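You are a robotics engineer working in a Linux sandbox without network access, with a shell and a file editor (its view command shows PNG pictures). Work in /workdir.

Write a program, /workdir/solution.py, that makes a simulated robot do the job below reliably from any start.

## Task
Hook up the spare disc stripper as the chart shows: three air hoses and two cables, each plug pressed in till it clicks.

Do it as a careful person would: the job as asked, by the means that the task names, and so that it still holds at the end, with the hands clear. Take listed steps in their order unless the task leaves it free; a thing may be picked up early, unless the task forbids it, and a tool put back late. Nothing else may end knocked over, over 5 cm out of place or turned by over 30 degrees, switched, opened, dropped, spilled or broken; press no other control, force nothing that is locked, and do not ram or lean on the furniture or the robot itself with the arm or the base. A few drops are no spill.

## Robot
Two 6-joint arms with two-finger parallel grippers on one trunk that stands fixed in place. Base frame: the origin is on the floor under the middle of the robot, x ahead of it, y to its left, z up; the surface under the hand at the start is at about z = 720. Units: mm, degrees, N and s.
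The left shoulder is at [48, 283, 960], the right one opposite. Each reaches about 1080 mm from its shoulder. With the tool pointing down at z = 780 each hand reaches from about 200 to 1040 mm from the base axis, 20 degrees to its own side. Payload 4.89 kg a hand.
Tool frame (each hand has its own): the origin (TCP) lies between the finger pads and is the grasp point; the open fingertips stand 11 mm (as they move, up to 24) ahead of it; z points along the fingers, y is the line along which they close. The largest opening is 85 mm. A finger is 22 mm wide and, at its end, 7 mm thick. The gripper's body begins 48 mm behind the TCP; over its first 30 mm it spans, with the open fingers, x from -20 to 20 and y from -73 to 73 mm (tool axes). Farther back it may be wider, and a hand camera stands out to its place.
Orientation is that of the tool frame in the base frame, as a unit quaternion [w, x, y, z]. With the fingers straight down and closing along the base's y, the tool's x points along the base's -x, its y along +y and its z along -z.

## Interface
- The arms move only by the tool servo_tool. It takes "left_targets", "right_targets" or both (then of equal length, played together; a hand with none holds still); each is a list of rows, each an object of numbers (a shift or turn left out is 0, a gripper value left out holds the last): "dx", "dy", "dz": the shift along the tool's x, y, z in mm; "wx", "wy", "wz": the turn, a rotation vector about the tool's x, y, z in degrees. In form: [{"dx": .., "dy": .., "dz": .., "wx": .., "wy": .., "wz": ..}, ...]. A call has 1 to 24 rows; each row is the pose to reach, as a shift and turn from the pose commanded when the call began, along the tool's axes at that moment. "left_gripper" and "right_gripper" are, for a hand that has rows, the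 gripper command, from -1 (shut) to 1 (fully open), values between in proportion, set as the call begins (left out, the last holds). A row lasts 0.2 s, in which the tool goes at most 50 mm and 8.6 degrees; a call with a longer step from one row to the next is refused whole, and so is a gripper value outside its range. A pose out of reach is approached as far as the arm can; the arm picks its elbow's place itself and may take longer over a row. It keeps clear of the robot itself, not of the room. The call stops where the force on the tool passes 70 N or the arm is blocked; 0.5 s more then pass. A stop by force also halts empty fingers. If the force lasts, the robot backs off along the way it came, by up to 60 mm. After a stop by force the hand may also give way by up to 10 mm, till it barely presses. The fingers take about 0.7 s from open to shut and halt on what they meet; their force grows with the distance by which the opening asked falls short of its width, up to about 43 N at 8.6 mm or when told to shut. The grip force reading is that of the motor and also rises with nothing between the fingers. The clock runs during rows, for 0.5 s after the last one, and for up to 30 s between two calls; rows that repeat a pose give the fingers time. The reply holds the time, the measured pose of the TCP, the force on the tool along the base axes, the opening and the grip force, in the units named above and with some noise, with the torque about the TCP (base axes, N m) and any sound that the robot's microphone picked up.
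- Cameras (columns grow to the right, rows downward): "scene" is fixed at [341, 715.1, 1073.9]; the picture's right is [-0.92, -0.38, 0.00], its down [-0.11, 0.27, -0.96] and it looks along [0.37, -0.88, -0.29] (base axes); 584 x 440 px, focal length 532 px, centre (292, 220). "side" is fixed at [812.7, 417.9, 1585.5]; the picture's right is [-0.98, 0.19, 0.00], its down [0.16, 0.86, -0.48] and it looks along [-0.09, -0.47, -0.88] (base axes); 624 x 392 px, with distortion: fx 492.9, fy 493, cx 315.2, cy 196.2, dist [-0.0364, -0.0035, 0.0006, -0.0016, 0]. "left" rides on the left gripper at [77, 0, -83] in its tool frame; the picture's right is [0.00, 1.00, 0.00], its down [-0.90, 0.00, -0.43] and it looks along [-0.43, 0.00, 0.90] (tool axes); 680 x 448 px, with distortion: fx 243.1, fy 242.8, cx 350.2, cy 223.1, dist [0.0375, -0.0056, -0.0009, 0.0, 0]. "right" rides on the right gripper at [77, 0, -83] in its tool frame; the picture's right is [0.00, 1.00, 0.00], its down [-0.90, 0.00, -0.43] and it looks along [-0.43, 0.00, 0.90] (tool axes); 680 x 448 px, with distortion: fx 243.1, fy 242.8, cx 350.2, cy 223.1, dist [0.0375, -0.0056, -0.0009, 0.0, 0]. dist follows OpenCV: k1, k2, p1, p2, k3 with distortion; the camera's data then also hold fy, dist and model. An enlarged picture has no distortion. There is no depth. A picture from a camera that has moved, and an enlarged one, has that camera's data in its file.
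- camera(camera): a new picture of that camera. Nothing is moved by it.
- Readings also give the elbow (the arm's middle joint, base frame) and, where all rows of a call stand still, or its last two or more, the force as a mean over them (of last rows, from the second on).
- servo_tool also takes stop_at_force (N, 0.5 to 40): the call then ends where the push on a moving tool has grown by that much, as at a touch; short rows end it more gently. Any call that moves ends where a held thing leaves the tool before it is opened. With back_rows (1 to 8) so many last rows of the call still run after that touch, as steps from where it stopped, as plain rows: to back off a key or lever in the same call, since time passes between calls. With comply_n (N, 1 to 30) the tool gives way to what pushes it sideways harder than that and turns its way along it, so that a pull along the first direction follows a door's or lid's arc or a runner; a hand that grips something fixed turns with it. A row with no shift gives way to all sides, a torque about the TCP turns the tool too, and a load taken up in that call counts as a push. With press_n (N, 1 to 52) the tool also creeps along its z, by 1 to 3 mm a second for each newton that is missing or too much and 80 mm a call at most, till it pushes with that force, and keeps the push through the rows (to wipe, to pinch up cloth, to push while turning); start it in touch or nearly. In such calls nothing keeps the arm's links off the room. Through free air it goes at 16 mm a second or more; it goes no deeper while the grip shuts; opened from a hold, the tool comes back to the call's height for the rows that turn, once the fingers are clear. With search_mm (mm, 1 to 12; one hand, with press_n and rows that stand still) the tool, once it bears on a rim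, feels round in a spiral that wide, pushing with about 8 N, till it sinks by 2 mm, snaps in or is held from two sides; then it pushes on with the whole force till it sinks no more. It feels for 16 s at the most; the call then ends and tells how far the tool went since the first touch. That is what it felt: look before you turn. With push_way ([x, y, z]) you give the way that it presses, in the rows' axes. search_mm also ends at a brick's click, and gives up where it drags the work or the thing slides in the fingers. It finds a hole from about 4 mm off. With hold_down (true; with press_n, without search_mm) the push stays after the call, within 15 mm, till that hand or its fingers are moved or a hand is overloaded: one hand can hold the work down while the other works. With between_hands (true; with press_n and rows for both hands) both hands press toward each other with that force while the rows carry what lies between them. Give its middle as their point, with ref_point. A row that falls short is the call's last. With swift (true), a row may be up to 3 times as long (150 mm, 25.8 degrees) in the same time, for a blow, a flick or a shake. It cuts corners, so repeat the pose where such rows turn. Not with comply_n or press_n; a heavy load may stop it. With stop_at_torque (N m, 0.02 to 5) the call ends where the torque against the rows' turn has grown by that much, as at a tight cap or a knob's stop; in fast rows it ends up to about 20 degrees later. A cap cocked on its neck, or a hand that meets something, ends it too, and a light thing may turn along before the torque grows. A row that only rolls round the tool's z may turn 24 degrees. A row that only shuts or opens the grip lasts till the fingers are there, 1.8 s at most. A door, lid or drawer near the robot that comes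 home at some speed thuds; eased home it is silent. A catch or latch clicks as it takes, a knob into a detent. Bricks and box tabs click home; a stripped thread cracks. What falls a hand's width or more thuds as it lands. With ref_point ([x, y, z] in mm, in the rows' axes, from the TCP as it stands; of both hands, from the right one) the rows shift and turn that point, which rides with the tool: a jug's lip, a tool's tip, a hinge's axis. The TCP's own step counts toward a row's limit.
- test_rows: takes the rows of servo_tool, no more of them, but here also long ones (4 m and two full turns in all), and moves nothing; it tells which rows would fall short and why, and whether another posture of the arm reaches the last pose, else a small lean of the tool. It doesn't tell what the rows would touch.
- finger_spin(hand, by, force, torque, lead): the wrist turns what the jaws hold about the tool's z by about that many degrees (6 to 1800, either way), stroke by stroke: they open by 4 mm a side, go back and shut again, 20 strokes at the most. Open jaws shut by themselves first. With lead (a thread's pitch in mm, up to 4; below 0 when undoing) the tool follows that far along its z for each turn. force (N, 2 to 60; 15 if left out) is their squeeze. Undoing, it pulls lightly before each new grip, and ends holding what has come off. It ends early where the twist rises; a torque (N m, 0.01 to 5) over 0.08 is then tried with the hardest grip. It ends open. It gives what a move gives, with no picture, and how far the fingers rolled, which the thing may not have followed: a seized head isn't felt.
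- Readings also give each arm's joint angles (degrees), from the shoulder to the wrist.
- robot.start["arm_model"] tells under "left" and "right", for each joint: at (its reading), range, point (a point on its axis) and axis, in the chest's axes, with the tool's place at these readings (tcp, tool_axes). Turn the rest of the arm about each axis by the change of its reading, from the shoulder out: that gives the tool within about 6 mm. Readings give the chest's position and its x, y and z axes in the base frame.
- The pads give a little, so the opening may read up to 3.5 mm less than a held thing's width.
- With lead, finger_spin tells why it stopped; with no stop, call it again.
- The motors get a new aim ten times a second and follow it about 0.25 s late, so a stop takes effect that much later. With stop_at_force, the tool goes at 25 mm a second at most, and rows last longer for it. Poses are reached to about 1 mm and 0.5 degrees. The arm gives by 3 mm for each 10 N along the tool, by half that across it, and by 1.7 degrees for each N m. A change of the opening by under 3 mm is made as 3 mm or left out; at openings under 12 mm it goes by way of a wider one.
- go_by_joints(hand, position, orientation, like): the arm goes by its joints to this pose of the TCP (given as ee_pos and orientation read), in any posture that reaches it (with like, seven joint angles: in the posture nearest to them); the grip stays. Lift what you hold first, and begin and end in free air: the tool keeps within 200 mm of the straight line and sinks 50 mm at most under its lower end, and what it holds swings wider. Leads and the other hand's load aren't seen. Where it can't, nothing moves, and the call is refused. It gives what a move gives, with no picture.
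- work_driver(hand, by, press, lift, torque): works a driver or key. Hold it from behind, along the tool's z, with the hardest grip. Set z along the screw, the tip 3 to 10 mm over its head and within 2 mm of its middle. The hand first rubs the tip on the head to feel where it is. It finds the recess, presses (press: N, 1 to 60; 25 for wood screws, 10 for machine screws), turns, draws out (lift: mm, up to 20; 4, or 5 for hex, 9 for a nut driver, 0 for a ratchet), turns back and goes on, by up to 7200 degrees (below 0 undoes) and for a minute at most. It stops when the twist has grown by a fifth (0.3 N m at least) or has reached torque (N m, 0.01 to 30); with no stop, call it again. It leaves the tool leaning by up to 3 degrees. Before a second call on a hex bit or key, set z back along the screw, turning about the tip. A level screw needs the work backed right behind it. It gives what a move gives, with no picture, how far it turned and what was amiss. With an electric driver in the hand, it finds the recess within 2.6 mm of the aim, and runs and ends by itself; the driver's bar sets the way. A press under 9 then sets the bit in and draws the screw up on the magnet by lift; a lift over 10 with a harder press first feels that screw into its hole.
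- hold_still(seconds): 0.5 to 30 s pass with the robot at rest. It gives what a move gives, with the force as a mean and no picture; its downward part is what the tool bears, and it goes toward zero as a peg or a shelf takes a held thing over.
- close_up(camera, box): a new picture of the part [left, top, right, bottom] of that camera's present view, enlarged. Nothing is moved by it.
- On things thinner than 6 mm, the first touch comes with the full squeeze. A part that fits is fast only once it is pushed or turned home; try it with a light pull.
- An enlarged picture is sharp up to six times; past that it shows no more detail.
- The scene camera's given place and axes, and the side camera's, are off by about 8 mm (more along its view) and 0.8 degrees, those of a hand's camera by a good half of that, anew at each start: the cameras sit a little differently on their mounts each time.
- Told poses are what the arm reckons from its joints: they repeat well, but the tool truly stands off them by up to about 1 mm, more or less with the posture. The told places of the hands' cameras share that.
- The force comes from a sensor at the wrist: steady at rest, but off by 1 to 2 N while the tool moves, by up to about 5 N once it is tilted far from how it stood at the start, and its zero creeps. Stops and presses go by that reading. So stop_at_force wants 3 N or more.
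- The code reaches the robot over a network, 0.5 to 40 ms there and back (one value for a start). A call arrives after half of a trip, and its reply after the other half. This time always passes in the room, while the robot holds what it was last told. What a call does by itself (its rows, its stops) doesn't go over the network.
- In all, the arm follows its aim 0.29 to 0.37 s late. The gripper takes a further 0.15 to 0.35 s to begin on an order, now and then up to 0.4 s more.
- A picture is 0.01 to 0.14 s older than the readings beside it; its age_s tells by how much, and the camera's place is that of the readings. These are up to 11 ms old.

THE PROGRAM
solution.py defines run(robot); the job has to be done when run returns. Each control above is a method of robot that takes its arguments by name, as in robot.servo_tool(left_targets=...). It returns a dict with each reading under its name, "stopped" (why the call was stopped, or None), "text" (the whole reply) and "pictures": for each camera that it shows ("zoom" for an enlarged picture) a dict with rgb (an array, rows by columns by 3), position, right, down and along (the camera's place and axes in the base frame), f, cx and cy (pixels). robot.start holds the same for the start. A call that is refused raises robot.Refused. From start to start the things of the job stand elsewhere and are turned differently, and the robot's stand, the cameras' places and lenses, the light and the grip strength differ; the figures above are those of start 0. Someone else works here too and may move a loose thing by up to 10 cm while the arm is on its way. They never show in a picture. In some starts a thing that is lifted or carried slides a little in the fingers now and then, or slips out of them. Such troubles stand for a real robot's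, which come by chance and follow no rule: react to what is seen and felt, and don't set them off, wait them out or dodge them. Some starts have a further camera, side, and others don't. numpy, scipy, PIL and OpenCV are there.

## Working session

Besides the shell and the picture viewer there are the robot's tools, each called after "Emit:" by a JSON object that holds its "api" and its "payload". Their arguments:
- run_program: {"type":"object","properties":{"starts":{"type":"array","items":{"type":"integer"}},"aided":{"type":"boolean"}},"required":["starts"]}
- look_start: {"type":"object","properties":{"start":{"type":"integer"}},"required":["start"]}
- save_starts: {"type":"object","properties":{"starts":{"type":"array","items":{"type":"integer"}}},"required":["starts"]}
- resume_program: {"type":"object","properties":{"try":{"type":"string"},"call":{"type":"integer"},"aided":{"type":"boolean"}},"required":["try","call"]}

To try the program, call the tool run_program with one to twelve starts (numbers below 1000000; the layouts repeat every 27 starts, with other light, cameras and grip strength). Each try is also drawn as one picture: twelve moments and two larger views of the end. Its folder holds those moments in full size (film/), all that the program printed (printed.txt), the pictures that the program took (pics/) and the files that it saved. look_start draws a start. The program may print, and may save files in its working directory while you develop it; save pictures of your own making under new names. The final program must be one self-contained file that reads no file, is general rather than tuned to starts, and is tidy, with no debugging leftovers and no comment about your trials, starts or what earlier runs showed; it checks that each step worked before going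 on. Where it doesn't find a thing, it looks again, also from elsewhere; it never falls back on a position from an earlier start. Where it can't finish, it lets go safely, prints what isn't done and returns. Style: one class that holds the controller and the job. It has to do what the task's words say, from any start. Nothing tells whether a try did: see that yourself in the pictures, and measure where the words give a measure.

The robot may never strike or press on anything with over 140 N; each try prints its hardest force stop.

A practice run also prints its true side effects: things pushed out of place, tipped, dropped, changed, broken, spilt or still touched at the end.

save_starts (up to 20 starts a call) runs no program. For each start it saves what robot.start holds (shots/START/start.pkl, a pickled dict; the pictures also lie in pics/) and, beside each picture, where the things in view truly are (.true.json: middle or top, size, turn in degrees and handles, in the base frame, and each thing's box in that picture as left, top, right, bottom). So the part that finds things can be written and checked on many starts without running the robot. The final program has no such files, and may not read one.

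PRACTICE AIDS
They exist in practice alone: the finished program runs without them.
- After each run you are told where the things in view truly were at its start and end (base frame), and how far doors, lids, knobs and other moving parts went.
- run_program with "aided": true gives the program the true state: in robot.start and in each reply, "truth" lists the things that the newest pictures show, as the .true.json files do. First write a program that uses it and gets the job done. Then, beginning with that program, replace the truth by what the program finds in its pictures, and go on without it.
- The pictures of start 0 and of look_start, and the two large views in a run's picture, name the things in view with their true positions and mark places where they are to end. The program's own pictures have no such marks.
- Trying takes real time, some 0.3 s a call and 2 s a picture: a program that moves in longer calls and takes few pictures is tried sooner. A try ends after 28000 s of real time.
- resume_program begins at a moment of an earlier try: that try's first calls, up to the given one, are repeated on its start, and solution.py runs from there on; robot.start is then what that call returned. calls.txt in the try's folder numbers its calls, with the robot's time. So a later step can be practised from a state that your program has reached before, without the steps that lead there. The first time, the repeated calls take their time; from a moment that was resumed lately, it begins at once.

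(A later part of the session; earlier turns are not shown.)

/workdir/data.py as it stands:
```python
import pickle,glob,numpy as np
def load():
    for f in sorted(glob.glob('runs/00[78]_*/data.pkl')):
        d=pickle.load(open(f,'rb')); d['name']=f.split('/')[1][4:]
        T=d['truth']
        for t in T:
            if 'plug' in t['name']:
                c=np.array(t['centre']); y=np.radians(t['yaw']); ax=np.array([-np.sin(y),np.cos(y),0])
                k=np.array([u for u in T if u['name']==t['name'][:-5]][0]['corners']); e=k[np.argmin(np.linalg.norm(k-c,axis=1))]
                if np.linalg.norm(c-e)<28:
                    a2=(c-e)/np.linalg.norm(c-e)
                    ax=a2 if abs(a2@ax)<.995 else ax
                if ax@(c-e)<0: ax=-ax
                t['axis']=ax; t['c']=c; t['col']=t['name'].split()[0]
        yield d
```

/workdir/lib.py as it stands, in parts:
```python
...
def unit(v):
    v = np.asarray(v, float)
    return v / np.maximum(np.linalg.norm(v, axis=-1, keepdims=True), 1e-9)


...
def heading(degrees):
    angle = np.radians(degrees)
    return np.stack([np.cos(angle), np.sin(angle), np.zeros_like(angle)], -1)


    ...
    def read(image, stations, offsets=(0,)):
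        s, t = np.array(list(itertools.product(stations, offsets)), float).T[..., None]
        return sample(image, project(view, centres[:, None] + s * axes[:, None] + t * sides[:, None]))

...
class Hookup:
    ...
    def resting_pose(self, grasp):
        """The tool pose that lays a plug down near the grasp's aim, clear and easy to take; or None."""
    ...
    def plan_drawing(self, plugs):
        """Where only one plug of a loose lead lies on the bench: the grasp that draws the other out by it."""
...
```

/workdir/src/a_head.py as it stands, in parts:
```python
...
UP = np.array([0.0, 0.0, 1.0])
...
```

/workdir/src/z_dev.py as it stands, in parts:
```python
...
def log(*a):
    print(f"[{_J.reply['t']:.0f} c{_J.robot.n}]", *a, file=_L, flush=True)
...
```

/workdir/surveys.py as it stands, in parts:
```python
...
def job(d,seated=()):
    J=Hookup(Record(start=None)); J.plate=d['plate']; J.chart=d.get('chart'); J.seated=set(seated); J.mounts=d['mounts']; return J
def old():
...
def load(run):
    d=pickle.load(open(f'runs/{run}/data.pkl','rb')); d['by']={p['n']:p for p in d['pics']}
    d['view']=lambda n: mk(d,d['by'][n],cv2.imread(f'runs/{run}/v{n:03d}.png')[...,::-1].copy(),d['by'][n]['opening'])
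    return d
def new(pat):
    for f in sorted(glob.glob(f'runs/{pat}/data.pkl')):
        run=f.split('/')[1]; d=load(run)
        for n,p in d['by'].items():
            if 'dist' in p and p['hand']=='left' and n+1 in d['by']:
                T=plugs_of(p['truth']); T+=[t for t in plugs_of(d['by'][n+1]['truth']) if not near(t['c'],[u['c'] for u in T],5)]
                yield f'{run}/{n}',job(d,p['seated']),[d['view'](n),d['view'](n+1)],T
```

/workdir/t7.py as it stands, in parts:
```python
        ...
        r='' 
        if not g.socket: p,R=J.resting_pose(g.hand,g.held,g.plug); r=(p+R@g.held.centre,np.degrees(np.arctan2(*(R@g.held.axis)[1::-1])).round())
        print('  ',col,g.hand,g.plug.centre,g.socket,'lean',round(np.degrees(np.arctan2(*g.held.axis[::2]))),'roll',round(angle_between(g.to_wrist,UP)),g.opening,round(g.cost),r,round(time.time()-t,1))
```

```bash
cd /workdir && sed -i 's/J.resting_pose(g.hand,g.held,g.plug)/J.resting_pose(g)/' t7.py && sed -i 's/Hookup(Record(start=None))/Hookup(Record(start=pickle.load(open("shots\/0\/start.pkl","rb"))))/' t7.py surveys.py && timeout 500 python3 t7.py 2>&1 | tail -60
cat > t11.py <<'E'
from surveys import *
import time
np.set_printoptions(suppress=True,precision=0,linewidth=200)
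for run in ('016_start5','016_start7','014_start13'):
    for name,J,V,T in new(run):
        pass
    print(open(f'runs/{run}/log.txt').read().count('find_plugs'))
E
grep -h "find_plugs" runs/016_start5/log.txt runs/016_start7/log.txt | cut -c1-220 | head -50
```

```text
1 [698. -50. 720.  -0.] [ 984. -188.  720.   -3.]
   blue left [581. 122. 728.] AIR lean 45 roll 0 22 7  0.1
   red right [678. -31. 762.] SHUT lean 45 roll 0 22 16  0.0
   green left [788. 207. 728.] B lean 45 roll 0 22 21  0.1
   grey right [ 838. -398.  728.] OUT lean 45 roll 0 22 1  0.0
   yellow right [ 913. -279.  728.] IN lean 53 roll 0 22 15  0.0
13 [698.   0. 720.  -0.] [ 952. -114.  720.    1.]
   blue left [564. 210. 728.] AIR lean 45 roll 0 22 4  0.0
   red right [ 806. -166.  728.] SHUT lean 45 roll 0 22 20  0.3
   green right [ 920. -263.  728.] OPEN lean 45 roll 0 22 2  0.0
   grey right [ 903. -217.  728.] COIL lean 53 roll 5 22 47  0.2
   yellow left [863. 197. 728.] IN lean 53 roll 0 22 56  0.1
16 [698.   0. 720.   0.] [956.  38. 720.  -1.]
   blue right [ 599. -284.  728.] AIR lean 45 roll 5 22 90  0.4
   red right [803.  42. 728.] SHUT lean 45 roll 0 22 14  0.0
   green left [817. 249. 728.] B lean 45 roll 0 22 48  0.0
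   grey right [ 863. -209.  728.] None lean 90 roll 0 22 4 (array([ 870., -266.,  729.]), np.float64(-75.0)) 1.8
   yellow right [ 904. -252.  728.] IN lean 53 roll 0 22 14  0.0
0 [698.  -1. 721.  -0.] [984. -43. 721.   1.]
   blue right [580. -87. 728.] P lean 45 roll 0 22 26  0.3
   red right [ 839. -260.  728.] SHUT lean 45 roll 0 22 13  0.0
   green left [896. 172. 728.] B lean 45 roll 0 22 3  0.0
   grey right [ 800. -339.  728.] OUT lean 45 roll 0 22 2  0.0
   yellow right [ 909. -160.  728.] None lean 90 roll 0 22 6 (array([ 894., -207.,  729.]), np.float64(-60.0)) 1.9
12 [698.  99. 720.   0.] [1004.   65.  720.   -3.]
   blue left [586. 286. 728.] P lean 45 roll 0 22 15  0.0
   red left [609.  12. 733.] SHUT lean 53 roll 2 22 39  0.2
   green left [800. 319. 728.] B lean 45 roll 0 22 14  0.2
   grey right [ 956. -178.  728.] OUT lean 45 roll 5 22 16  0.1
   yellow left [953.   6. 728.] IN lean 37 roll 0 22 44  0.1
14 [698.  50. 720.  -0.] [976. -64. 720.   1.]
   blue left [578. 208. 728.] AIR lean 45 roll 0 22 19  0.0
   red right [ 779. -177.  728.] None lean 90 roll 0 22 26 (array([ 798., -240.,  729.]), np.float64(-90.0)) 2.1
   green right [ 961. -140.  728.] OPEN lean 45 roll 0 22 2  0.0
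   grey right [ 839. -238.  728.] OUT lean 45 roll 0 22 3  0.0
   yellow left [931. -50. 728.] IN lean 45 roll 0 22 53  0.1
19 [699.  49. 720.  -0.] [957.  87. 720.  -0.]
   blue left [553. 152. 728.] AIR lean 45 roll 0 22 27  0.0
   red right [ 794. -225.  728.] SHUT lean 45 roll 0 22 17  0.0
   green left [894. 247. 728.] B lean 45 roll 0 22 3  0.0
   grey right [ 843. -309.  728.] OUT lean 45 roll 0 22 2  0.0
   yellow right [930.  85. 728.] EYE lean 45 roll 5 22 58  0.1
2 [698.  50. 720.  -0.] [1000.   15.  720.    3.]
   blue left [584. 183. 728.] AIR lean 45 roll 0 22 19  0.0
   red right [ 806. -252.  728.] SHUT lean 45 roll 0 22 27  0.2
   green left [821. 246. 728.] B lean 45 roll 0 22 5  0.0
   grey left [874. 249. 728.] COIL lean 45 roll 0 22 25  0.2
   yellow left [957. 239. 728.] None lean 105 roll 0 22 10 (array([919., 252., 729.]), np.float64(60.0)) 1.5
20 [698. -50. 720.  -0.] [1004.  -76.  720.    4.]
   blue left [589.  64. 728.] AIR lean 45 roll 0 22 14  0.0
   red right [813.  17. 728.] SHUT lean 45 roll 0 22 17  0.1
   green left [787. 219. 728.] B lean 45 roll 0 22 28  0.2
   grey right [ 960. -355.  728.] OUT lean 45 roll 0 22 4  0.0
   yellow right [ 865. -194.  728.] IN lean 45 roll 0 22 41  0.0
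9 [698.  99. 721.  -0.] [1016.   33.  721.   -0.]
   blue right [ 581. -102.  728.] P lean 45 roll 0 22 86  0.3
   red right [799. -86. 728.] None lean 90 roll 0 22 4 (array([846., -83., 729.]), np.float64(-75.0)) 1.9
   green left [785.  14. 728.] OPEN lean 45 roll 2 22 27  0.0
   grey left [991. 209. 728.] COIL lean 53 roll 5 22 19  0.1
   yellow left [961. -15. 728.] IN lean 45 roll 0 22 43  0.0
[26 c24] find_plugs blue 2 ['[ 581.8 -128.   727.9] h-85 e0', '[550.1 210.7 727.9] h95 e0'] TRUE [([550.0, 211.0, 728.0], 5.0, 90), ([581.0, -128.0, 728.0], -175.0, 90)] (1.0s)
[68 c50] find_plugs blue 1 ['[579.5 -80.8 727.9] h-114 e0'] TRUE [([698.0, 174.0, 763.0], 1.0, 0), ([579.0, -81.0, 728.0], 156.0, 90)] (1.1s)
[112 c78] find_plugs red 2 ['[ 809.2 -185.9  727.9] h-93 e0', '[808.5 175.5 727.9] h81 e0'] TRUE [([809.0, 176.0, 728.0], 172.0, 90), ([809.0, -185.0, 728.0], -4.0, 90)] (1.2s)
[156 c104] find_plugs red 1 ['[875.2 188.9 727.9] h72 e0'] TRUE [([876.0, 189.0, 728.0], 162.0, 90), ([698.0, -32.0, 765.0], -164.0, 1)] (0.8s)
[204 c140] find_plugs green 2 ['[ 793.3 -120.6  727.9] h-87 e0', '[708.9  90.2 761. ] h-168 e1'] TRUE [([708.0, 90.0, 762.0], 95.0, 92), ([793.0, -120.0, 728.0], 3.0, 90)] (3.2s)
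[231 c168] find_plugs green 2 ['[ 800.4 -120.3  727.9] h-81 e0', '[734.8  97.3 750.3] h-156 e43'] TRUE [([731.0, 95.0, 754.0], 38.0, 131), ([800.0, -120.0, 728.0], 9.0, 90)] (3.2s)
[265 c187] find_plugs green 2 ['[ 846.2 -108.3  727.9] h-59 e0', '[739.6 109.8 736.6] h149 e7'] TRUE [([740.0, 110.0, 736.0], 55.0, 99), ([846.0, -108.0, 728.0], 31.0, 90)] (1.5s)
[311 c214] find_plugs green 1 ['[750.8  79.6 734.3] h118 e3'] TRUE [([751.0, 80.0, 734.0], 30.0, 90), ([698.0, -78.0, 765.0], -14.0, 1)] (1.3s)
[330 c226] find_plugs green 1 ['[750.8  79.5 734.4] h118 e3'] TRUE [([751.0, 80.0, 734.0], 30.0, 90), ([698.0, -78.0, 765.0], -14.0, 1)] (1.2s)
[349 c238] find_plugs green 1 ['[750.8  79.6 734.1] h120 e1'] TRUE [([751.0, 80.0, 734.0], 30.0, 90), ([698.0, -78.0, 765.0], -14.0, 1)] (1.6s)
[368 c251] find_plugs green 1 ['[750.7  79.7 734. ] h120 e1'] TRUE [([751.0, 80.0, 734.0], 30.0, 90), ([698.0, -78.0, 765.0], -14.0, 1)] (1.7s)
[387 c263] find_plugs green 1 ['[750.8  79.5 733.4] h120 e1'] TRUE [([751.0, 80.0, 734.0], 30.0, 90), ([698.0, -78.0, 765.0], -14.0, 1)] (1.5s)
[424 c281] find_plugs green 1 ['[788.2 124.  727.9] h55 e0'] TRUE [([789.0, 124.0, 728.0], -35.0, 90), ([698.0, -78.0, 765.0], -14.0, 1)] (1.6s)
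[474 c312] find_plugs grey 2 ['[866.8 117.9 727.9] h100 e0', '[ 965.9 -259.6  727.9] h-73 e0'] TRUE [([867.0, 118.0, 728.0], -30.0, 90), ([965.0, -259.0, 728.0], -162.0, 90)] (4.1s)
[521 c338] find_plugs grey 1 ['[1000.6 -264.2  727.9] h-25 e0'] TRUE [([698.0, -152.0, 761.0], 2.0, 0), ([1000.0, -264.0, 728.0], -102.0, 88)] (3.8s)
[571 c365] find_plugs yellow 2 ['[783.8   4.5 727.9] h-109 e0', '[881.7 301.8 727.9] h73 e0'] TRUE [([883.0, 302.0, 728.0], 168.0, 90), ([785.0, 7.0, 728.0], -19.0, 90)] (3.0s)
[623 c395] find_plugs yellow 1 ['[ 923.7 -145.   732.6] h10 e-23'] TRUE [([698.0, -198.0, 761.0], -1.0, 1), ([923.0, -145.0, 732.0], 57.0, 66)] (2.9s)
[25 c25] find_plugs blue 2 ['[591.9 172.8 727.9] h92 e0', '[ 603.9 -166.9  727.9] h-88 e-0'] TRUE [([592.0, 173.0, 728.0], 2.0, 90), ([604.0, -167.0, 728.0], -178.0, 90)] (1.6s)
[70 c51] find_plugs blue 1 ['[597.1 -70.1 727.9] h-128 e0'] TRUE [([698.0, 174.0, 763.0], 1.0, 0), ([597.0, -71.0, 728.0], 143.0, 89)] (1.0s)
[98 c69] find_plugs blue 1 ['[554.7 -20.3 727.9] h-142 e0'] TRUE [([698.0, 174.0, 763.0], 1.0, 0), ([554.0, -20.0, 728.0], 129.0, 90)] (1.0s)
[129 c89] find_plugs blue 1 ['[562.1  24.8 727.9] h-129 e0'] TRUE [([698.0, 174.0, 763.0], 1.0, 0), ([562.0, 25.0, 728.0], 141.0, 90)] (1.0s)
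[171 c116] find_plugs red 2 ['[795.5  86.9 727.9] h96 e0', '[ 834.5 -280.5  727.9] h-84 e-0'] TRUE [([796.0, 87.0, 728.0], -174.0, 90), ([834.0, -280.0, 728.0], -173.0, 90)] (1.0s)
[214 c142] find_plugs red 1 ['[ 845.8 -210.2  727.9] h-78 e0'] TRUE [([698.0, -32.0, 765.0], -4.0, 1), ([845.0, -210.0, 728.0], -168.0, 90)] (0.9s)
[239 c156] find_plugs red 1 ['[ 801.9 -212.6  727.9] h-96 e0'] TRUE [([698.0, -32.0, 765.0], -3.0, 1), ([802.0, -213.0, 728.0], 176.0, 90)] (0.8s)
[282 c183] find_plugs green 2 ['[853.8 301.  727.9] h99 e0', '[778.  -20.7 729. ] h-52 e-14'] TRUE [([855.0, 301.0, 728.0], -172.0, 90), ([778.0, -21.0, 729.0], -4.0, 76)] (1.3s)
[326 c209] find_plugs green 1 ['[780.3 -24.2 728.7] h-61 e-10'] TRUE [([698.0, 90.0, 763.0], -16.0, 1), ([780.0, -24.0, 729.0], 3.0, 81)] (0.8s)
[364 c227] find_plugs green 1 ['[801.1 -11.5 732.9] h23 e-30'] TRUE [([698.0, 90.0, 763.0], -16.0, 0), ([801.0, -12.0, 733.0], -50.0, 60)] (1.0s)
[448 c276] find_plugs grey 2 ['[ 908.1 -251.7  727.9] h-52 e0'] TRUE [([729.0, 74.0, 736.0], -169.0, 75), ([908.0, -252.0, 728.0], 38.0, 90)] (7.8s)
[521 c344] find_plugs grey 1 [] TRUE [([749.0, 74.0, 734.0], -31.0, 85), ([698.0, -152.0, 761.0], -87.0, 0)] (20.9s)
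[574 c387] find_plugs grey 1 ['[750.9  68.6 727.9] h66 e0'] TRUE [([749.0, 74.0, 734.0], -31.0, 85), ([698.0, -152.0, 761.0], -87.0, 0)] (15.7s)
[622 c440] find_plugs grey 1 [] TRUE [([749.0, 74.0, 734.0], -31.0, 85), ([698.0, -152.0, 761.0], -87.0, 0)] (19.1s)
[655 c453] find_plugs grey 1 ['[787.2  77.5 728.2] h42 e-6'] TRUE [([787.0, 78.0, 728.0], -55.0, 84), ([698.0, -152.0, 761.0], -87.0, 0)] (3.5s)
[704 c481] find_plugs yellow 2 ['[920.4  94.2 727.9] h93 e0', '[ 931.6 -216.3  727.9] h-86 e0'] TRUE [([921.0, 94.0, 728.0], -51.0, 90), ([931.0, -217.0, 728.0], -57.0, 90)] (3.1s)
[750 c507] find_plugs yellow 1 ['[ 929.9 -248.2  729.4] h-21 e-15'] TRUE [([698.0, -198.0, 761.0], -9.0, 1), ([929.0, -248.0, 730.0], 28.0, 75)] (2.3s)
[821 c567] find_plugs red 1 ['[699.4   8.7 739.7] h31 e-33'] TRUE [([698.0, -32.0, 766.0], -4.0, 0), ([699.0, 9.0, 740.0], 150.0, 56)] (3.9s)
[855 c586] find_plugs red 1 ['[699.6   8.8 740.2] h31 e-33'] TRUE [([698.0, -32.0, 766.0], -4.0, 0), ([699.0, 9.0, 740.0], 150.0, 56)] (2.3s)
[893 c608] find_plugs red 1 ['[669.7   7.  739.2] h37 e-27'] TRUE [([698.0, -32.0, 766.0], -4.0, 0), ([670.0, 7.0, 739.0], 166.0, 62)] (2.1s)
[934 c626] find_plugs red 1 ['[800.2 121.1 727.9] h123 e0'] TRUE [([698.0, -32.0, 766.0], -4.0, 1), ([800.0, 121.0, 728.0], 33.0, 90)] (1.2s)
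[1008 c700] find_plugs green 1 [] TRUE [([698.0, 89.0, 764.0], -17.0, 1), ([679.0, -19.0, 766.0], 71.0, 67)] (5.9s)
[1051 c746] find_plugs green 1 [] TRUE [([698.0, 89.0, 764.0], -17.0, 1), ([679.0, -19.0, 766.0], 71.0, 67)] (7.7s)
[1088 c787] find_plugs green 1 [] TRUE [([698.0, 89.0, 764.0], -17.0, 1), ([679.0, -22.0, 766.0], 69.0, 69)] (5.9s)
[1142 c833] find_plugs green 1 [] TRUE [([698.0, 89.0, 764.0], -16.0, 2), ([678.0, -29.0, 766.0], -167.0, 71)] (6.7s)
[1184 c881] find_plugs green 1 [] TRUE [([698.0, 89.0, 764.0], -16.0, 2), ([678.0, -29.0, 766.0], -167.0, 71)] (7.3s)
[1223 c900] find_plugs green 1 ['[602.6  44.1 727.9] h70 e0'] TRUE [([698.0, 89.0, 764.0], -16.0, 1), ([603.0, 44.0, 728.0], -20.0, 90)] (1.4s)
[1270 c936] find_plugs green 1 ['[704.   10.1 736.1] h154 e-9'] TRUE [([698.0, 89.0, 764.0], -15.0, 2), ([704.0, 10.0, 735.0], -76.0, 78)] (4.9s)
[1310 c952] find_plugs green 1 ['[776.   33.9 727.9] h114 e0'] TRUE [([698.0, 89.0, 764.0], -15.0, 2), ([776.0, 34.0, 728.0], 24.0, 90)] (1.3s)
[1336 c967] find_plugs green 1 ['[775.9  32.5 727.9] h113 e0'] TRUE [([698.0, 89.0, 764.0], -15.0, 1), ([776.0, 33.0, 728.0], 23.0, 90)] (1.1s)
[1374 c986] find_plugs green 1 ['[853.3 -12.8 727.9] h-57 e0'] TRUE [([698.0, 89.0, 764.0], -15.0, 2), ([853.0, -13.0, 728.0], 45.0, 86)] (0.9s)
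[1437 c1032] find_plugs red 1 ['[742.9 -26.8 760.2] h40 e-14'] TRUE [([743.0, -27.0, 760.0], -44.0, 75), ([698.0, 132.0, 763.0], 132.0, 1)] (0.8s)
[1482 c1058] find_plugs grey 1 ['[763.9  34.1 734.3] h34 e2'] TRUE [([764.0, 34.0, 735.0], 122.0, 92), ([698.0, -152.0, 761.0], -87.0, 1)] (4.0s)
```

```bash
cd /workdir && cat > t11.py <<'E'
from surveys import *
import time
np.set_printoptions(suppress=True,precision=0,linewidth=200)
def P(col,c,h,e=0): return Record(colour=col,centre=np.array(c,float),axis=unit(heading(h)+np.tan(np.radians(e))*UP))
for run,c,plugs in (('016_start5',140,[P('green',[793.3,-120.6,727.9],-87),P('green',[708.9,90.2,761],-168)]),('016_start7',276,[P('grey',[908.1,-251.7,727.9],-52)])):
    d=load(run); ns=[n for n,p in d['by'].items() if 'dist' in p and n<=c][-4:]
    J=job(d,d['by'][ns[0]]['seated']); J.views=[d['view'](n) for n in ns]
    t=time.time(); g=J.plan_drawing(plugs); print(ns,time.time()-t)
    if g:
        p,R=J.resting_pose(g); print(g.hand,g.aim,p+R@g.held.centre,np.degrees(np.arctan2(*(R@g.held.axis)[1::-1])).round())
E
python3 t11.py
```

```text
[127, 128, 137, 138] 4.514745473861694
right namespace(colour='green', centre=array([ 899., -350.,  728.]), axis=array([ 0., -1.,  0.])) [ 907. -384.  729.] -75.0
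[259, 260, 269, 270] 3.577392101287842
right namespace(colour='grey', centre=array([ 899., -482.,  728.]), axis=array([ 0., -1.,  0.])) [ 859. -480.  729.] -90.0
```

Emit:
{"api": "run_program", "payload": {"starts": [5,7,11,15,17,18,21,22,23,24,25,26], "aided": true}}

```text
start 5: the program ran to its end; ended at 580 s after 355 calls; force stops 0; side effects: none; picture: runs/017_start5/film.png
truly, at the start (base frame, mm): blue hose middle [566.0, 42.0, 723.0]; blue hose plug middle [550.0, 211.0, 728.0], turned 5.0 degrees; blue hose plug middle [581.0, -128.0, 728.0], turned -175.0 degrees; red hose middle [805.0, -4.0, 724.0]; red hose plug middle [809.0, 176.0, 728.0], turned 172.0 degrees; red hose plug middle [809.0, -185.0, 728.0], turned -4.0 degrees; green hose middle [801.0, 74.0, 724.0]; green hose plug middle [801.0, 248.0, 728.0], turned -13.0 degrees; green hose plug middle [782.0, -91.0, 728.0], turned 161.0 degrees; grey cable middle [917.0, -71.0, 723.0]; grey cable plug middle [868.0, 118.0, 728.0], turned -164.0 degrees; grey cable plug middle [965.0, -260.0, 728.0], turned -161.0 degrees; yellow cable middle [903.0, 117.0, 723.0]; yellow cable plug middle [891.0, 271.0, 728.0], turned -173.0 degrees; yellow cable plug middle [916.0, -38.0, 728.0], turned -5.0 degrees
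truly, at the end (base frame, mm): blue hose middle [714.0, 177.0, 786.0]; blue hose plug middle [676.0, 250.0, 757.0], turned 1.0 degrees; blue hose plug middle [698.0, 174.0, 763.0], turned 178.0 degrees; red hose middle [738.0, 42.0, 775.0]; red hose plug middle [698.0, 132.0, 763.0], turned -42.0 degrees; red hose plug middle [698.0, -32.0, 765.0], turned -166.0 degrees; green hose middle [734.0, 15.0, 790.0]; green hose plug middle [698.0, 90.0, 763.0], turned 136.0 degrees; green hose plug middle [698.0, -78.0, 765.0], turned 16.0 degrees; grey cable middle [716.0, -62.0, 855.0]; grey cable plug middle [698.0, 46.0, 763.0], turned -21.0 degrees; grey cable plug middle [698.0, -152.0, 761.0], turned -179.0 degrees; yellow cable middle [695.0, -264.0, 820.0]; yellow cable plug middle [698.0, -265.0, 790.0], turned 13.0 degrees; yellow cable plug middle [698.0, -198.0, 761.0], turned 178.0 degrees
All ten plugs are home.

start 7: the program ran to its end; ended at 567 s after 348 calls; force stops 0; side effects: none; picture: runs/017_start7/film.png
truly, at the start (base frame, mm): blue hose middle [598.0, 3.0, 723.0]; blue hose plug middle [592.0, 173.0, 728.0], turned 2.0 degrees; blue hose plug middle [604.0, -167.0, 728.0], turned -178.0 degrees; red hose middle [815.0, -96.0, 723.0]; red hose plug middle [796.0, 87.0, 728.0], turned -174.0 degrees; red hose plug middle [834.0, -280.0, 728.0], turned -173.0 degrees; green hose middle [842.0, 89.0, 723.0]; green hose plug middle [869.0, 270.0, 728.0], turned -12.0 degrees; green hose plug middle [782.0, -80.0, 728.0], turned 160.0 degrees; grey cable middle [846.0, 9.0, 724.0]; grey cable plug middle [807.0, 199.0, 728.0], turned -170.0 degrees; grey cable plug middle [862.0, -181.0, 728.0], turned -8.0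 degrees; yellow cable middle [929.0, -58.0, 723.0]; yellow cable plug middle [941.0, 97.0, 728.0], turned 178.0 degrees; yellow cable plug middle [918.0, -213.0, 728.0], turned -13.0 degrees
truly, at the end (base frame, mm): blue hose middle [711.0, 176.0, 784.0]; blue hose plug middle [676.0, 250.0, 757.0], turned 2.0 degrees; blue hose plug middle [698.0, 174.0, 763.0], turned 179.0 degrees; red hose middle [734.0, 48.0, 768.0]; red hose plug middle [698.0, -32.0, 765.0], turned 0.0 degrees; red hose plug middle [698.0, 132.0, 763.0], turned 165.0 degrees; green hose middle [738.0, -12.0, 785.0]; green hose plug middle [698.0, 90.0, 763.0], turned -31.0 degrees; green hose plug middle [698.0, -78.0, 765.0], turned 164.0 degrees; grey cable middle [735.0, -44.0, 791.0]; grey cable plug middle [698.0, 46.0, 763.0], turned -46.0 degrees; grey cable plug middle [698.0, -152.0, 761.0], turned -13.0 degrees; yellow cable middle [676.0, -204.0, 812.0]; yellow cable plug middle [698.0, -265.0, 790.0], turned -6.0 degrees; yellow cable plug middle [698.0, -198.0, 761.0], turned -92.0 degrees
All ten plugs are home.

start 11: the program ran to its end; ended at 536 s after 333 calls; force stops 0; side effects: none; picture: runs/017_start11/film.png
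truly, at the start (base frame, mm): blue hose middle [563.0, -29.0, 723.0]; blue hose plug middle [585.0, 139.0, 728.0], turned -8.0 degrees; blue hose plug middle [541.0, -198.0, 728.0], turned 173.0 degrees; red hose middle [780.0, -127.0, 723.0]; red hose plug middle [787.0, 58.0, 728.0], turned 178.0 degrees; red hose plug middle [773.0, -312.0, 728.0], turned -3.0 degrees; green hose middle [841.0, 25.0, 723.0]; green hose plug middle [827.0, 209.0, 728.0], turned -175.0 degrees; green hose plug middle [855.0, -160.0, 728.0], turned -175.0 degrees; grey cable middle [898.0, -190.0, 723.0]; grey cable plug middle [883.0, 5.0, 728.0], turned -174.0 degrees; grey cable plug middle [913.0, -384.0, 728.0], turned -170.0 degrees; yellow cable middle [912.0, -58.0, 723.0]; yellow cable plug middle [887.0, 95.0, 728.0], turned -169.0 degrees; yellow cable plug middle [937.0, -211.0, 728.0], turned 0.0 degrees
truly, at the end (base frame, mm): blue hose middle [723.0, 91.0, 776.0]; blue hose plug middle [676.0, 150.0, 757.0], turned 2.0 degrees; blue hose plug middle [698.0, 74.0, 763.0], turned 135.0 degrees; red hose middle [742.0, -62.0, 784.0]; red hose plug middle [698.0, 32.0, 763.0], turned -2.0 degrees; red hose plug middle [698.0, -132.0, 765.0], turned 163.0 degrees; green hose middle [746.0, -95.0, 786.0]; green hose plug middle [698.0, -10.0, 763.0], turned 2.0 degrees; green hose plug middle [698.0, -178.0, 765.0], turned 178.0 degrees; grey cable middle [720.0, -156.0, 854.0]; grey cable plug middle [698.0, -54.0, 763.0], turned 28.0 degrees; grey cable plug middle [698.0, -252.0, 761.0], turned 179.0 degrees; yellow cable middle [682.0, -302.0, 810.0]; yellow cable plug middle [697.0, -365.0, 791.0], turned -3.0 degrees; yellow cable plug middle [698.0, -298.0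, 761.0], turned -167.0 degrees
All ten plugs are home.

start 15: the program ran to its end; ended at 526 s after 335 calls; force stops 0; side effects: none; picture: runs/017_start15/film.png
truly, at the start (base frame, mm): blue hose middle [569.0, 37.0, 723.0]; blue hose plug middle [563.0, 207.0, 728.0], turned 1.0 degrees; blue hose plug middle [574.0, -133.0, 728.0], turned -178.0 degrees; red hose middle [825.0, -82.0, 723.0]; red hose plug middle [851.0, 101.0, 728.0], turned -16.0 degrees; red hose plug middle [798.0, -264.0, 728.0], turned 172.0 degrees; green hose middle [847.0, 39.0, 723.0]; green hose plug middle [850.0, 224.0, 728.0], turned 180.0 degrees; green hose plug middle [844.0, -146.0, 728.0], turned -179.0 degrees; grey cable middle [864.0, -80.0, 723.0]; grey cable plug middle [891.0, 113.0, 728.0], turned 174.0 degrees; grey cable plug middle [837.0, -273.0, 728.0], turned 176.0 degrees; yellow cable middle [931.0, -66.0, 723.0]; yellow cable plug middle [929.0, 89.0, 728.0], turned -177.0 degrees; yellow cable plug middle [933.0, -221.0, 728.0], turned -8.0 degrees
truly, at the end (base frame, mm): blue hose middle [706.0, 188.0, 780.0]; blue hose plug middle [676.0, 250.0, 757.0], turned 1.0 degrees; blue hose plug middle [698.0, 174.0, 763.0], turned 162.0 degrees; red hose middle [720.0, 65.0, 773.0]; red hose plug middle [698.0, -32.0, 765.0], turned 16.0 degrees; red hose plug middle [698.0, 132.0, 763.0], turned -180.0 degrees; green hose middle [747.0, -1.0, 795.0]; green hose plug middle [698.0, 90.0, 763.0], turned 14.0 degrees; green hose plug middle [698.0, -78.0, 765.0], turned 165.0 degrees; grey cable middle [718.0, -56.0, 855.0]; grey cable plug middle [698.0, 46.0, 763.0], turned 18.0 degrees; grey cable plug middle [698.0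, -152.0, 761.0], turned -176.0 degrees; yellow cable middle [682.0, -203.0, 811.0]; yellow cable plug middle [698.0, -265.0, 790.0], turned -7.0 degrees; yellow cable plug middle [698.0, -198.0, 761.0], turned -155.0 degrees
All ten plugs are home.

start 17: the program ran to its end; ended at 648 s after 392 calls; force stops 0; side effects: none; picture: runs/017_start17/film.png
truly, at the start (base frame, mm): blue hose middle [585.0, 60.0, 723.0]; blue hose plug middle [573.0, 229.0, 728.0], turned 3.0 degrees; blue hose plug middle [595.0, -110.0, 728.0], turned -176.0 degrees; red hose middle [814.0, -99.0, 723.0]; red hose plug middle [780.0, 84.0, 728.0], turned 17.0 degrees; red hose plug middle [827.0, -283.0, 728.0], turned -176.0 degrees; green hose middle [822.0, 59.0, 723.0]; green hose plug middle [788.0, 241.0, 728.0], turned -169.0 degrees; green hose plug middle [854.0, -123.0, 728.0], turned -165.0 degrees; grey cable middle [882.0, -85.0, 723.0]; grey cable plug middle [883.0, 110.0, 728.0], turned -178.0 degrees; grey cable plug middle [881.0, -280.0, 728.0], turned -176.0 degrees; yellow cable middle [927.0, 92.0, 723.0]; yellow cable plug middle [946.0, 246.0, 728.0], turned 175.0 degrees; yellow cable plug middle [909.0, -62.0, 728.0], turned -16.0 degrees
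truly, at the end (base frame, mm): blue hose middle [706.0, 187.0, 780.0]; blue hose plug middle [676.0, 250.0, 757.0], turned 0.0 degrees; blue hose plug middle [698.0, 174.0, 763.0], turned 161.0 degrees; red hose middle [730.0, 55.0, 770.0]; red hose plug middle [698.0, -32.0, 765.0], turned 15.0 degrees; red hose plug middle [698.0, 132.0, 763.0], turned 150.0 degrees; green hose middle [746.0, -5.0, 794.0]; green hose plug middle [698.0, 90.0, 763.0], turned 1.0 degrees; green hose plug middle [698.0, -78.0, 765.0], turned 166.0 degrees; grey cable middle [718.0, -57.0, 855.0]; grey cable plug middle [698.0, 46.0, 763.0], turned 18.0 degrees; grey cable plug middle [698.0, -152.0, 761.0], turned 178.0 degrees; yellow cable middle [693.0, -267.0, 816.0]; yellow cable plug middle [698.0, -265.0, 790.0], turned -14.0 degrees; yellow cable plug middle [698.0, -198.0, 761.0], turned -178.0 degrees
All ten plugs are home.

start 18: the program ran to its end; ended at 701 s after 432 calls; force stops 0; side effects: none; picture: runs/017_start18/film.png
truly, at the start (base frame, mm): blue hose middle [569.0, -53.0, 723.0]; blue hose plug middle [577.0, 117.0, 728.0], turned -3.0 degrees; blue hose plug middle [562.0, -223.0, 728.0], turned 178.0 degrees; red hose middle [828.0, -138.0, 723.0]; red hose plug middle [850.0, 45.0, 728.0], turned 173.0 degrees; red hose plug middle [805.0, -322.0, 728.0], turned -8.0 degrees; green hose middle [821.0, 38.0, 723.0]; green hose plug middle [866.0, 217.0, 728.0], turned 166.0 degrees; green hose plug middle [775.0, -141.0, 728.0], turned 167.0 degrees; grey cable middle [865.0, -44.0, 723.0]; grey cable plug middle [875.0, 151.0, 728.0], turned 179.0 degrees; grey cable plug middle [855.0, -238.0, 728.0], turned -178.0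 degrees; yellow cable middle [924.0, -55.0, 723.0]; yellow cable plug middle [919.0, 100.0, 728.0], turned -176.0 degrees; yellow cable plug middle [930.0, -210.0, 728.0], turned -7.0 degrees
truly, at the end (base frame, mm): blue hose middle [722.0, 148.0, 771.0]; blue hose plug middle [676.0, 200.0, 757.0], turned 0.0 degrees; blue hose plug middle [698.0, 124.0, 763.0], turned -167.0 degrees; red hose middle [740.0, -14.0, 784.0]; red hose plug middle [698.0, 82.0, 763.0], turned -46.0 degrees; red hose plug middle [698.0, -82.0, 765.0], turned 180.0 degrees; green hose middle [741.0, -41.0, 791.0]; green hose plug middle [698.0, 40.0, 763.0], turned 11.0 degrees; green hose plug middle [698.0, -128.0, 765.0], turned 166.0 degrees; grey cable middle [715.0, -106.0, 856.0]; grey cable plug middle [698.0, -4.0, 763.0], turned 18.0 degrees; grey cable plug middle [698.0, -202.0, 761.0], turned -175.0 degrees; yellow cable middle [694.0, -317.0, 818.0]; yellow cable plug middle [698.0, -315.0, 790.0], turned 7.0 degrees; yellow cable plug middle [698.0, -248.0, 761.0], turned -175.0 degrees
All ten plugs are home.

start 21: the program ran to its end; ended at 1104 s after 663 calls; force stops 0; side effects: none; picture: runs/017_start21/film.png
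truly, at the start (base frame, mm): blue hose middle [567.0, -44.0, 723.0]; blue hose plug middle [576.0, 126.0, 728.0], turned -3.0 degrees; blue hose plug middle [557.0, -213.0, 728.0], turned 177.0 degrees; red hose middle [798.0, -19.0, 724.0]; red hose plug middle [806.0, 165.0, 728.0], turned 175.0 degrees; red hose plug middle [796.0, -203.0, 728.0], turned -2.0 degrees; green hose middle [828.0, 50.0, 723.0]; green hose plug middle [843.0, 232.0, 728.0], turned 176.0 degrees; green hose plug middle [777.0, -119.0, 728.0], turned -18.0 degrees; grey cable middle [875.0, 24.0, 723.0]; grey cable plug middle [885.0, 219.0, 728.0], turned 179.0 degrees; grey cable plug middle [865.0, -171.0, 728.0], turned -178.0 degrees; yellow cable middle [930.0, 8.0, 723.0]; yellow cable plug middle [931.0, 163.0, 728.0], turned -178.0 degrees; yellow cable plug middle [930.0, -147.0, 728.0], turned -9.0 degrees
truly, at the end (base frame, mm): blue hose middle [718.0, 186.0, 775.0]; blue hose plug middle [676.0, 250.0, 757.0], turned 1.0 degrees; blue hose plug middle [698.0, 174.0, 763.0], turned 166.0 degrees; red hose middle [740.0, 45.0, 779.0]; red hose plug middle [698.0, 132.0, 763.0], turned -15.0 degrees; red hose plug middle [698.0, -32.0, 765.0], turned -164.0 degrees; green hose middle [736.0, 3.0, 794.0]; green hose plug middle [698.0, 90.0, 763.0], turned 2.0 degrees; green hose plug middle [697.0, -78.0, 765.0], turned 131.0 degrees; grey cable middle [714.0, -63.0, 855.0]; grey cable plug middle [698.0, 46.0, 763.0], turned -1.0 degrees; grey cable plug middle [698.0, -152.0, 761.0], turned 164.0 degrees; yellow cable middle [696.0, -267.0, 815.0]; yellow cable plug middle [698.0, -265.0, 795.0], turned 14.0 degrees; yellow cable plug middle [698.0, -198.0,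 761.0], turned -173.0 degrees
Not done: no plug is seen home in EYE

start 22: the program ran to its end; ended at 551 s after 367 calls; force stops 0; side effects: none; picture: runs/017_start22/film.png
truly, at the start (base frame, mm): blue hose middle [580.0, -67.0, 723.0]; blue hose plug middle [579.0, 103.0, 728.0], turned 0.0 degrees; blue hose plug middle [581.0, -237.0, 728.0], turned -179.0 degrees; red hose middle [789.0, -6.0, 723.0]; red hose plug middle [791.0, 179.0, 728.0], turned 180.0 degrees; red hose plug middle [787.0, -191.0, 728.0], turned -2.0 degrees; green hose middle [829.0, 123.0, 723.0]; green hose plug middle [822.0, 308.0, 728.0], turned -177.0 degrees; green hose plug middle [835.0, -61.0, 728.0], turned -177.0 degrees; grey cable middle [852.0, -21.0, 723.0]; grey cable plug middle [863.0, 174.0, 728.0], turned 178.0 degrees; grey cable plug middle [839.0, -215.0, 728.0], turned -179.0 degrees; yellow cable middle [918.0, 29.0, 723.0]; yellow cable plug middle [908.0, 184.0, 728.0], turned -174.0 degrees; yellow cable plug middle [928.0, -125.0, 728.0], turned -5.0 degrees
truly, at the end (base frame, mm): blue hose middle [687.0, 200.0, 779.0]; blue hose plug middle [676.0, 250.0, 757.0], turned 2.0 degrees; blue hose plug middle [698.0, 174.0, 763.0], turned 109.0 degrees; red hose middle [742.0, 46.0, 781.0]; red hose plug middle [698.0, 132.0, 763.0], turned 0.0 degrees; red hose plug middle [698.0, -32.0, 765.0], turned -177.0 degrees; green hose middle [743.0, -2.0, 789.0]; green hose plug middle [698.0, 90.0, 763.0], turned -6.0 degrees; green hose plug middle [698.0, -78.0, 765.0], turned 168.0 degrees; grey cable middle [720.0, -65.0, 852.0]; grey cable plug middle [698.0, 46.0, 763.0], turned -3.0 degrees; grey cable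 plug middle [698.0, -152.0, 761.0], turned 154.0 degrees; yellow cable middle [693.0, -268.0, 818.0]; yellow cable plug middle [698.0, -265.0, 790.0], turned -15.0 degrees; yellow cable plug middle [698.0, -198.0, 761.0], turned -174.0 degrees
All ten plugs are home.

start 23: the program ran to its end; ended at 727 s after 570 calls; force stops 0; side effects: none; picture: runs/017_start23/film.png
truly, at the start (base frame, mm): blue hose middle [581.0, -21.0, 723.0]; blue hose plug middle [564.0, 149.0, 728.0], turned 5.0 degrees; blue hose plug middle [596.0, -190.0, 728.0], turned -174.0 degrees; red hose middle [786.0, -64.0, 723.0]; red hose plug middle [789.0, 121.0, 728.0], turned 179.0 degrees; red hose plug middle [783.0, -249.0, 728.0], turned -2.0 degrees; green hose middle [830.0, -133.0, 723.0]; green hose plug middle [819.0, 52.0, 728.0], turned -176.0 degrees; green hose plug middle [840.0, -318.0, 728.0], turned -176.0 degrees; grey cable middle [875.0, -43.0, 723.0]; grey cable plug middle [862.0, 151.0, 728.0], turned -175.0 degrees; grey cable plug middle [887.0, -238.0, 728.0], turned -171.0 degrees; yellow cable middle [923.0, 94.0, 723.0]; yellow cable plug middle [924.0, 249.0, 728.0], turned -178.0 degrees; yellow cable plug middle [923.0, -61.0, 728.0], turned -9.0 degrees
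truly, at the end (base frame, mm): blue hose middle [591.0, 138.0, 750.0]; blue hose plug middle [676.0, 200.0, 757.0], turned 13.0 degrees; blue hose plug middle [493.0, 86.0, 658.0], turned -102.0 degrees; red hose middle [737.0, -22.0, 783.0]; red hose plug middle [698.0, 82.0, 763.0], turned -3.0 degrees; red hose plug middle [698.0, -82.0, 765.0], turned 157.0 degrees; green hose middle [744.0, -56.0, 791.0]; green hose plug middle [698.0, 40.0, 763.0], turned -15.0 degrees; green hose plug middle [698.0, -128.0, 765.0], turned 165.0 degrees; grey cable middle [709.0, -108.0, 857.0]; grey cable plug middle [698.0, -4.0, 763.0], turned 16.0 degrees; grey cable plug middle [698.0, -202.0, 761.0], turned 179.0 degrees; yellow cable middle [694.0, -317.0, 817.0]; yellow cable plug middle [698.0, -315.0, 790.0], turned 5.0 degrees; yellow cable plug middle [698.0, -248.0, 761.0], turned -178.0 degrees
Not done: no plug is seen home in P

start 24: the program ran to its end; ended at 516 s after 325 calls; force stops 0; side effects: none; picture: runs/017_start24/film.png
truly, at the start (base frame, mm): blue hose middle [571.0, -34.0, 723.0]; blue hose plug middle [586.0, 135.0, 728.0], turned -5.0 degrees; blue hose plug middle [556.0, -203.0, 728.0], turned 175.0 degrees; red hose middle [792.0, -185.0, 723.0]; red hose plug middle [782.0, 0.0, 728.0], turned -177.0 degrees; red hose plug middle [802.0, -370.0, 728.0], turned 2.0 degrees; green hose middle [836.0, -117.0, 723.0]; green hose plug middle [838.0, 68.0, 728.0], turned -180.0 degrees; green hose plug middle [833.0, -302.0, 728.0], turned -180.0 degrees; grey cable middle [872.0, -57.0, 723.0]; grey cable plug middle [877.0, 138.0, 728.0], turned -180.0 degrees; grey cable plug middle [866.0, -252.0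, 728.0], turned -176.0 degrees; yellow cable middle [939.0, -100.0, 723.0]; yellow cable plug middle [948.0, 55.0, 728.0], turned 179.0 degrees; yellow cable plug middle [931.0, -255.0, 728.0], turned -12.0 degrees
truly, at the end (base frame, mm): blue hose middle [719.0, 89.0, 773.0]; blue hose plug middle [676.0, 150.0, 757.0], turned 6.0 degrees; blue hose plug middle [698.0, 74.0, 763.0], turned 166.0 degrees; red hose middle [737.0, -72.0, 791.0]; red hose plug middle [698.0, 32.0, 763.0], turned -76.0 degrees; red hose plug middle [698.0, -132.0, 765.0], turned -180.0 degrees; green hose middle [747.0, -99.0, 790.0]; green hose plug middle [698.0, -10.0, 763.0], turned 0.0 degrees; green hose plug middle [698.0, -178.0, 765.0], turned 175.0 degrees; grey cable middle [718.0, -156.0, 855.0]; grey cable plug middle [698.0, -54.0, 763.0], turned 17.0 degrees; grey cable plug middle [698.0, -252.0, 761.0], turned -179.0 degrees; yellow cable middle [715.0, -333.0, 860.0]; yellow cable plug middle [698.0, -298.0, 761.0], turned -5.0 degrees; yellow cable plug middle [698.0, -365.0, 790.0], turned -160.0 degrees
All ten plugs are home.

start 25: the program ran to its end; ended at 524 s after 327 calls; force stops 0; side effects: none; picture: runs/017_start25/film.png
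truly, at the start (base frame, mm): blue hose middle [581.0, 28.0, 723.0]; blue hose plug middle [588.0, 197.0, 728.0], turned -3.0 degrees; blue hose plug middle [573.0, -142.0, 728.0], turned 178.0 degrees; red hose middle [789.0, 21.0, 723.0]; red hose plug middle [784.0, 206.0, 728.0], turned -178.0 degrees; red hose plug middle [794.0, -164.0, 728.0], turned 0.0 degrees; green hose middle [844.0, 57.0, 723.0]; green hose plug middle [827.0, 241.0, 728.0], turned -174.0 degrees; green hose plug middle [865.0, -126.0, 728.0], turned 3.0 degrees; grey cable middle [857.0, -132.0, 723.0]; grey cable plug middle [893.0, 60.0, 728.0], turned 171.0 degrees; grey cable plug middle [820.0, -323.0, 728.0], turned 174.0 degrees; yellow cable middle [937.0, 92.0, 723.0]; yellow cable plug middle [936.0, 247.0, 728.0], turned -178.0 degrees; yellow cable plug middle [938.0, -63.0, 728.0], turned -9.0 degrees
truly, at the end (base frame, mm): blue hose middle [718.0, 191.0, 775.0]; blue hose plug middle [676.0, 250.0, 757.0], turned 3.0 degrees; blue hose plug middle [698.0, 174.0, 763.0], turned 166.0 degrees; red hose middle [743.0, 46.0, 781.0]; red hose plug middle [698.0, 132.0, 763.0], turned 2.0 degrees; red hose plug middle [698.0, -32.0, 765.0], turned -170.0 degrees; green hose middle [747.0, 1.0, 788.0]; green hose plug middle [698.0, 90.0, 763.0], turned -15.0 degrees; green hose plug middle [698.0, -78.0, 765.0], turned -172.0 degrees; grey cable middle [718.0, -57.0, 855.0]; grey cable plug middle [698.0, 46.0, 763.0], turned 14.0 degrees; grey cable plug middle [698.0, -152.0, 761.0], turned -179.0 degrees; yellow cable middle [683.0, -259.0, 821.0]; yellow cable plug middle [698.0, -265.0, 790.0], turned -95.0 degrees; yellow cable plug middle [698.0, -198.0,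 761.0], turned -170.0 degrees
All ten plugs are home.

start 26: the program ran to its end; ended at 968 s after 587 calls; force stops 0; side effects: none; picture: runs/017_start26/film.png
truly, at the start (base frame, mm): blue hose middle [574.0, -67.0, 723.0]; blue hose plug middle [583.0, 102.0, 728.0], turned -4.0 degrees; blue hose plug middle [564.0, -237.0, 728.0], turned 177.0 degrees; red hose middle [792.0, -34.0, 723.0]; red hose plug middle [800.0, 151.0, 728.0], turned -4.0 degrees; red hose plug middle [780.0, -219.0, 728.0], turned 177.0 degrees; green hose middle [822.0, 40.0, 723.0]; green hose plug middle [815.0, 225.0, 728.0], turned -177.0 degrees; green hose plug middle [828.0, -145.0, 728.0], turned -177.0 degrees; grey cable middle [823.0, -226.0, 723.0]; grey cable plug middle [813.0, -31.0, 728.0], turned -175.0 degrees; grey cable plug middle [832.0, -421.0, 728.0], turned -173.0 degrees; yellow cable middle [922.0, -90.0, 723.0]; yellow cable plug middle [935.0, 64.0, 728.0], turned 177.0 degrees; yellow cable plug middle [909.0, -245.0, 728.0], turned -14.0 degrees
truly, at the end (base frame, mm): blue hose middle [715.0, 79.0, 786.0]; blue hose plug middle [676.0, 150.0, 757.0], turned 8.0 degrees; blue hose plug middle [698.0, 74.0, 763.0], turned 166.0 degrees; red hose middle [730.0, -47.0, 775.0]; red hose plug middle [698.0, 32.0, 763.0], turned 15.0 degrees; red hose plug middle [698.0, -132.0, 765.0], turned 165.0 degrees; green hose middle [743.0, -104.0, 785.0]; green hose plug middle [698.0, -10.0, 763.0], turned -9.0 degrees; green hose plug middle [698.0, -178.0, 765.0], turned -173.0 degrees; grey cable middle [716.0, -163.0, 855.0]; grey cable plug middle [698.0, -54.0, 763.0], turned -11.0 degrees; grey cable plug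 middle [698.0, -252.0, 761.0], turned -167.0 degrees; yellow cable middle [694.0, -365.0, 816.0]; yellow cable plug middle [698.0, -365.0, 790.0], turned -12.0 degrees; yellow cable plug middle [698.0, -298.0, 761.0], turned -167.0 degrees
All ten plugs are home.
```

```bash
cd /workdir; python3 hic.py 017_start21 | cut -c1-190 | head -120
```

```text
== 017_start21
[54 c40] servo left {'press_n': 9} [654.1 249.4 782.3] [-0.4 0.4 1.2] open 15.7 row 3 (left hand): it sank and bears again or is held from two sides; the comm []
[70 c46] insert False off [-2.3 -0.2 4.8] 
[80 c51] sweep (-22 28) 
[134 c84] insert False off [-1.2 -0.7 1.7] 
[146 c89] sweep (-22 28) 
[204 c125] insert False off [-0.8 -0.4 2.7] 
[215 c130] sweep (-22 28) 
[288 c176] servo left {'stop_at_force': 6} [877.5 234.6 750.4] [0.2 1.4 -0.5] open 22.4 row 6 (left hand)F; the c []
[353 c219] find_plugs green 1 ['[ 772.7 -102.4 727.9] h-93 e0'] TRUE [([698 90 763] 2 0) ([773 -103 728] 177 90)] 
[353 c219] plan_plugging None 
[353 c219] plan_shifting None 
[356 c222] plan_tugging right [791.7 -27.2 722.7] h-121 e1 -> None held [11.6 0. 23.2] lean 90 wrist [0.01 0.02 1] open 28 cost 40 
[523 c318] find_plugs yellow 2 ['[ 930.2 -147.1 727.9] h-90 e-0' '[930. 162.5 727.9] h90 e0'] TRUE [([931 163 728] -178 90) ([930 -147 728] -9 90)] 
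[523 c318] plan_plugging None 
[523 c318] plan_shifting right [ 930.2 -147.1 727.9] h-90 e-0 -> None held [11.6 0. 17.5] lean 90 wrist [-0 -0 1] open 22 cost 9 
[640 c384] insert False off [ 0.5 -0.1 3.3] 
[651 c389] sweep (-22 28) 
[663 c396] insert False off [0.5 0.4 3.7] 
[675 c401] sweep (16 -45) 
[687 c408] insert False off [ 0.4 -0.2 3.7] 
[697 c417] measure_standing yellow [ 697.8 -265.3 780.9] 3.9 
[703 c425] measure_standing yellow [ 697.8 -265.3 780.9] 4.1 
[709 c428] measure_standing yellow [ 697.8 -265.3 780.9] 3.6 
[712 c429] inspect {'EYE': np.float64(3.8829495091434474)} ['A' 'AIR' 'B' 'COIL' 'EYE' 'IN' 'OPEN' 'OUT' 'P' 'SHUT'] 
[736 c442] insert False off [-0.2 -0.4 3.7] 
[747 c447] sweep (-22 28) 
[759 c454] insert False off [ 0.4 -0.3 3.6] 
[771 c459] sweep (16 -45) 
[783 c466] insert False off [-0.1 0.1 3.5] 
[790 c469] reseat ('EYE' np.float64(3.8829495091434474)) 
[794 c475] measure_standing yellow [ 697.8 -265.3 780.9] 4.7 
[800 c483] measure_standing yellow [ 697.8 -265.3 780.9] 4.6 
[806 c486] measure_standing yellow [ 697.8 -265.3 780.9] 4.7 
[808 c487] inspect {'EYE': np.float64(4.67562693239614)} ['A' 'AIR' 'B' 'COIL' 'EYE' 'IN' 'OPEN' 'OUT' 'P' 'SHUT'] 
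[833 c500] insert False off [-0.2 -0.5 3.9] 
[844 c505] sweep (-22 28) 
[856 c512] insert False off [ 0.1 -0.3 3.5] 
[868 c517] sweep (16 -45) 
[880 c524] insert False off [0.2 0.1 3.6] 
[886 c527] reseat ('EYE' np.float64(4.67562693239614)) 
[890 c533] measure_standing yellow [ 697.8 -265.3 780.9] 4 
[896 c541] measure_standing yellow [ 697.8 -265.3 780.9] 4.1 
[902 c544] measure_standing yellow [ 697.8 -265.3 780.9] 3.8 
[905 c545] inspect {'EYE': np.float64(3.968361797856554)} ['A' 'AIR' 'B' 'COIL' 'EYE' 'IN' 'OPEN' 'OUT' 'P' 'SHUT'] 
[929 c558] insert False off [ 0.1 -0. 3.7] 
[940 c563] sweep (-22 28) 
[952 c570] insert False off [-0.1 -0.5 3.8] 
[964 c575] sweep (16 -45) 
[976 c582] insert False off [ 0.2 -0.3 4. ] 
[983 c585] reseat ('EYE' np.float64(3.968361797856554)) 
[987 c591] measure_standing yellow [ 697.8 -265.3 780.9] 3.8 
[993 c599] measure_standing yellow [ 697.8 -265.3 780.9] 4.2 
[999 c602] measure_standing yellow [ 697.8 -265.3 780.9] 3.9 
[1002 c603] inspect {'EYE': np.float64(3.858155530319035)} ['A' 'AIR' 'B' 'COIL' 'EYE' 'IN' 'OPEN' 'OUT' 'P' 'SHUT'] 
[1026 c616] insert False off [0. 0. 3.7] 
[1037 c621] sweep (-22 28) 
[1049 c628] insert False off [-0.1 0.2 3.7] 
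[1061 c633] sweep (16 -45) 
[1073 c640] insert False off [0. 0.1 3.7] 
[1080 c643] reseat ('EYE' np.float64(3.858155530319035)) 
[1084 c649] measure_standing yellow [ 697.8 -265.3 780.9] 3.6 
[1090 c657] measure_standing yellow [ 697.8 -265.3 780.9] 4.3 
[1096 c660] measure_standing yellow [ 697.8 -265.3 780.9] 3.8 
[1099 c661] inspect {'EYE': np.float64(3.839894738385196)} ['A' 'AIR' 'B' 'COIL' 'EYE' 'IN' 'OPEN' 'OUT' 'P' 'SHUT'] 
[1104 c663] END [] real 1189
```

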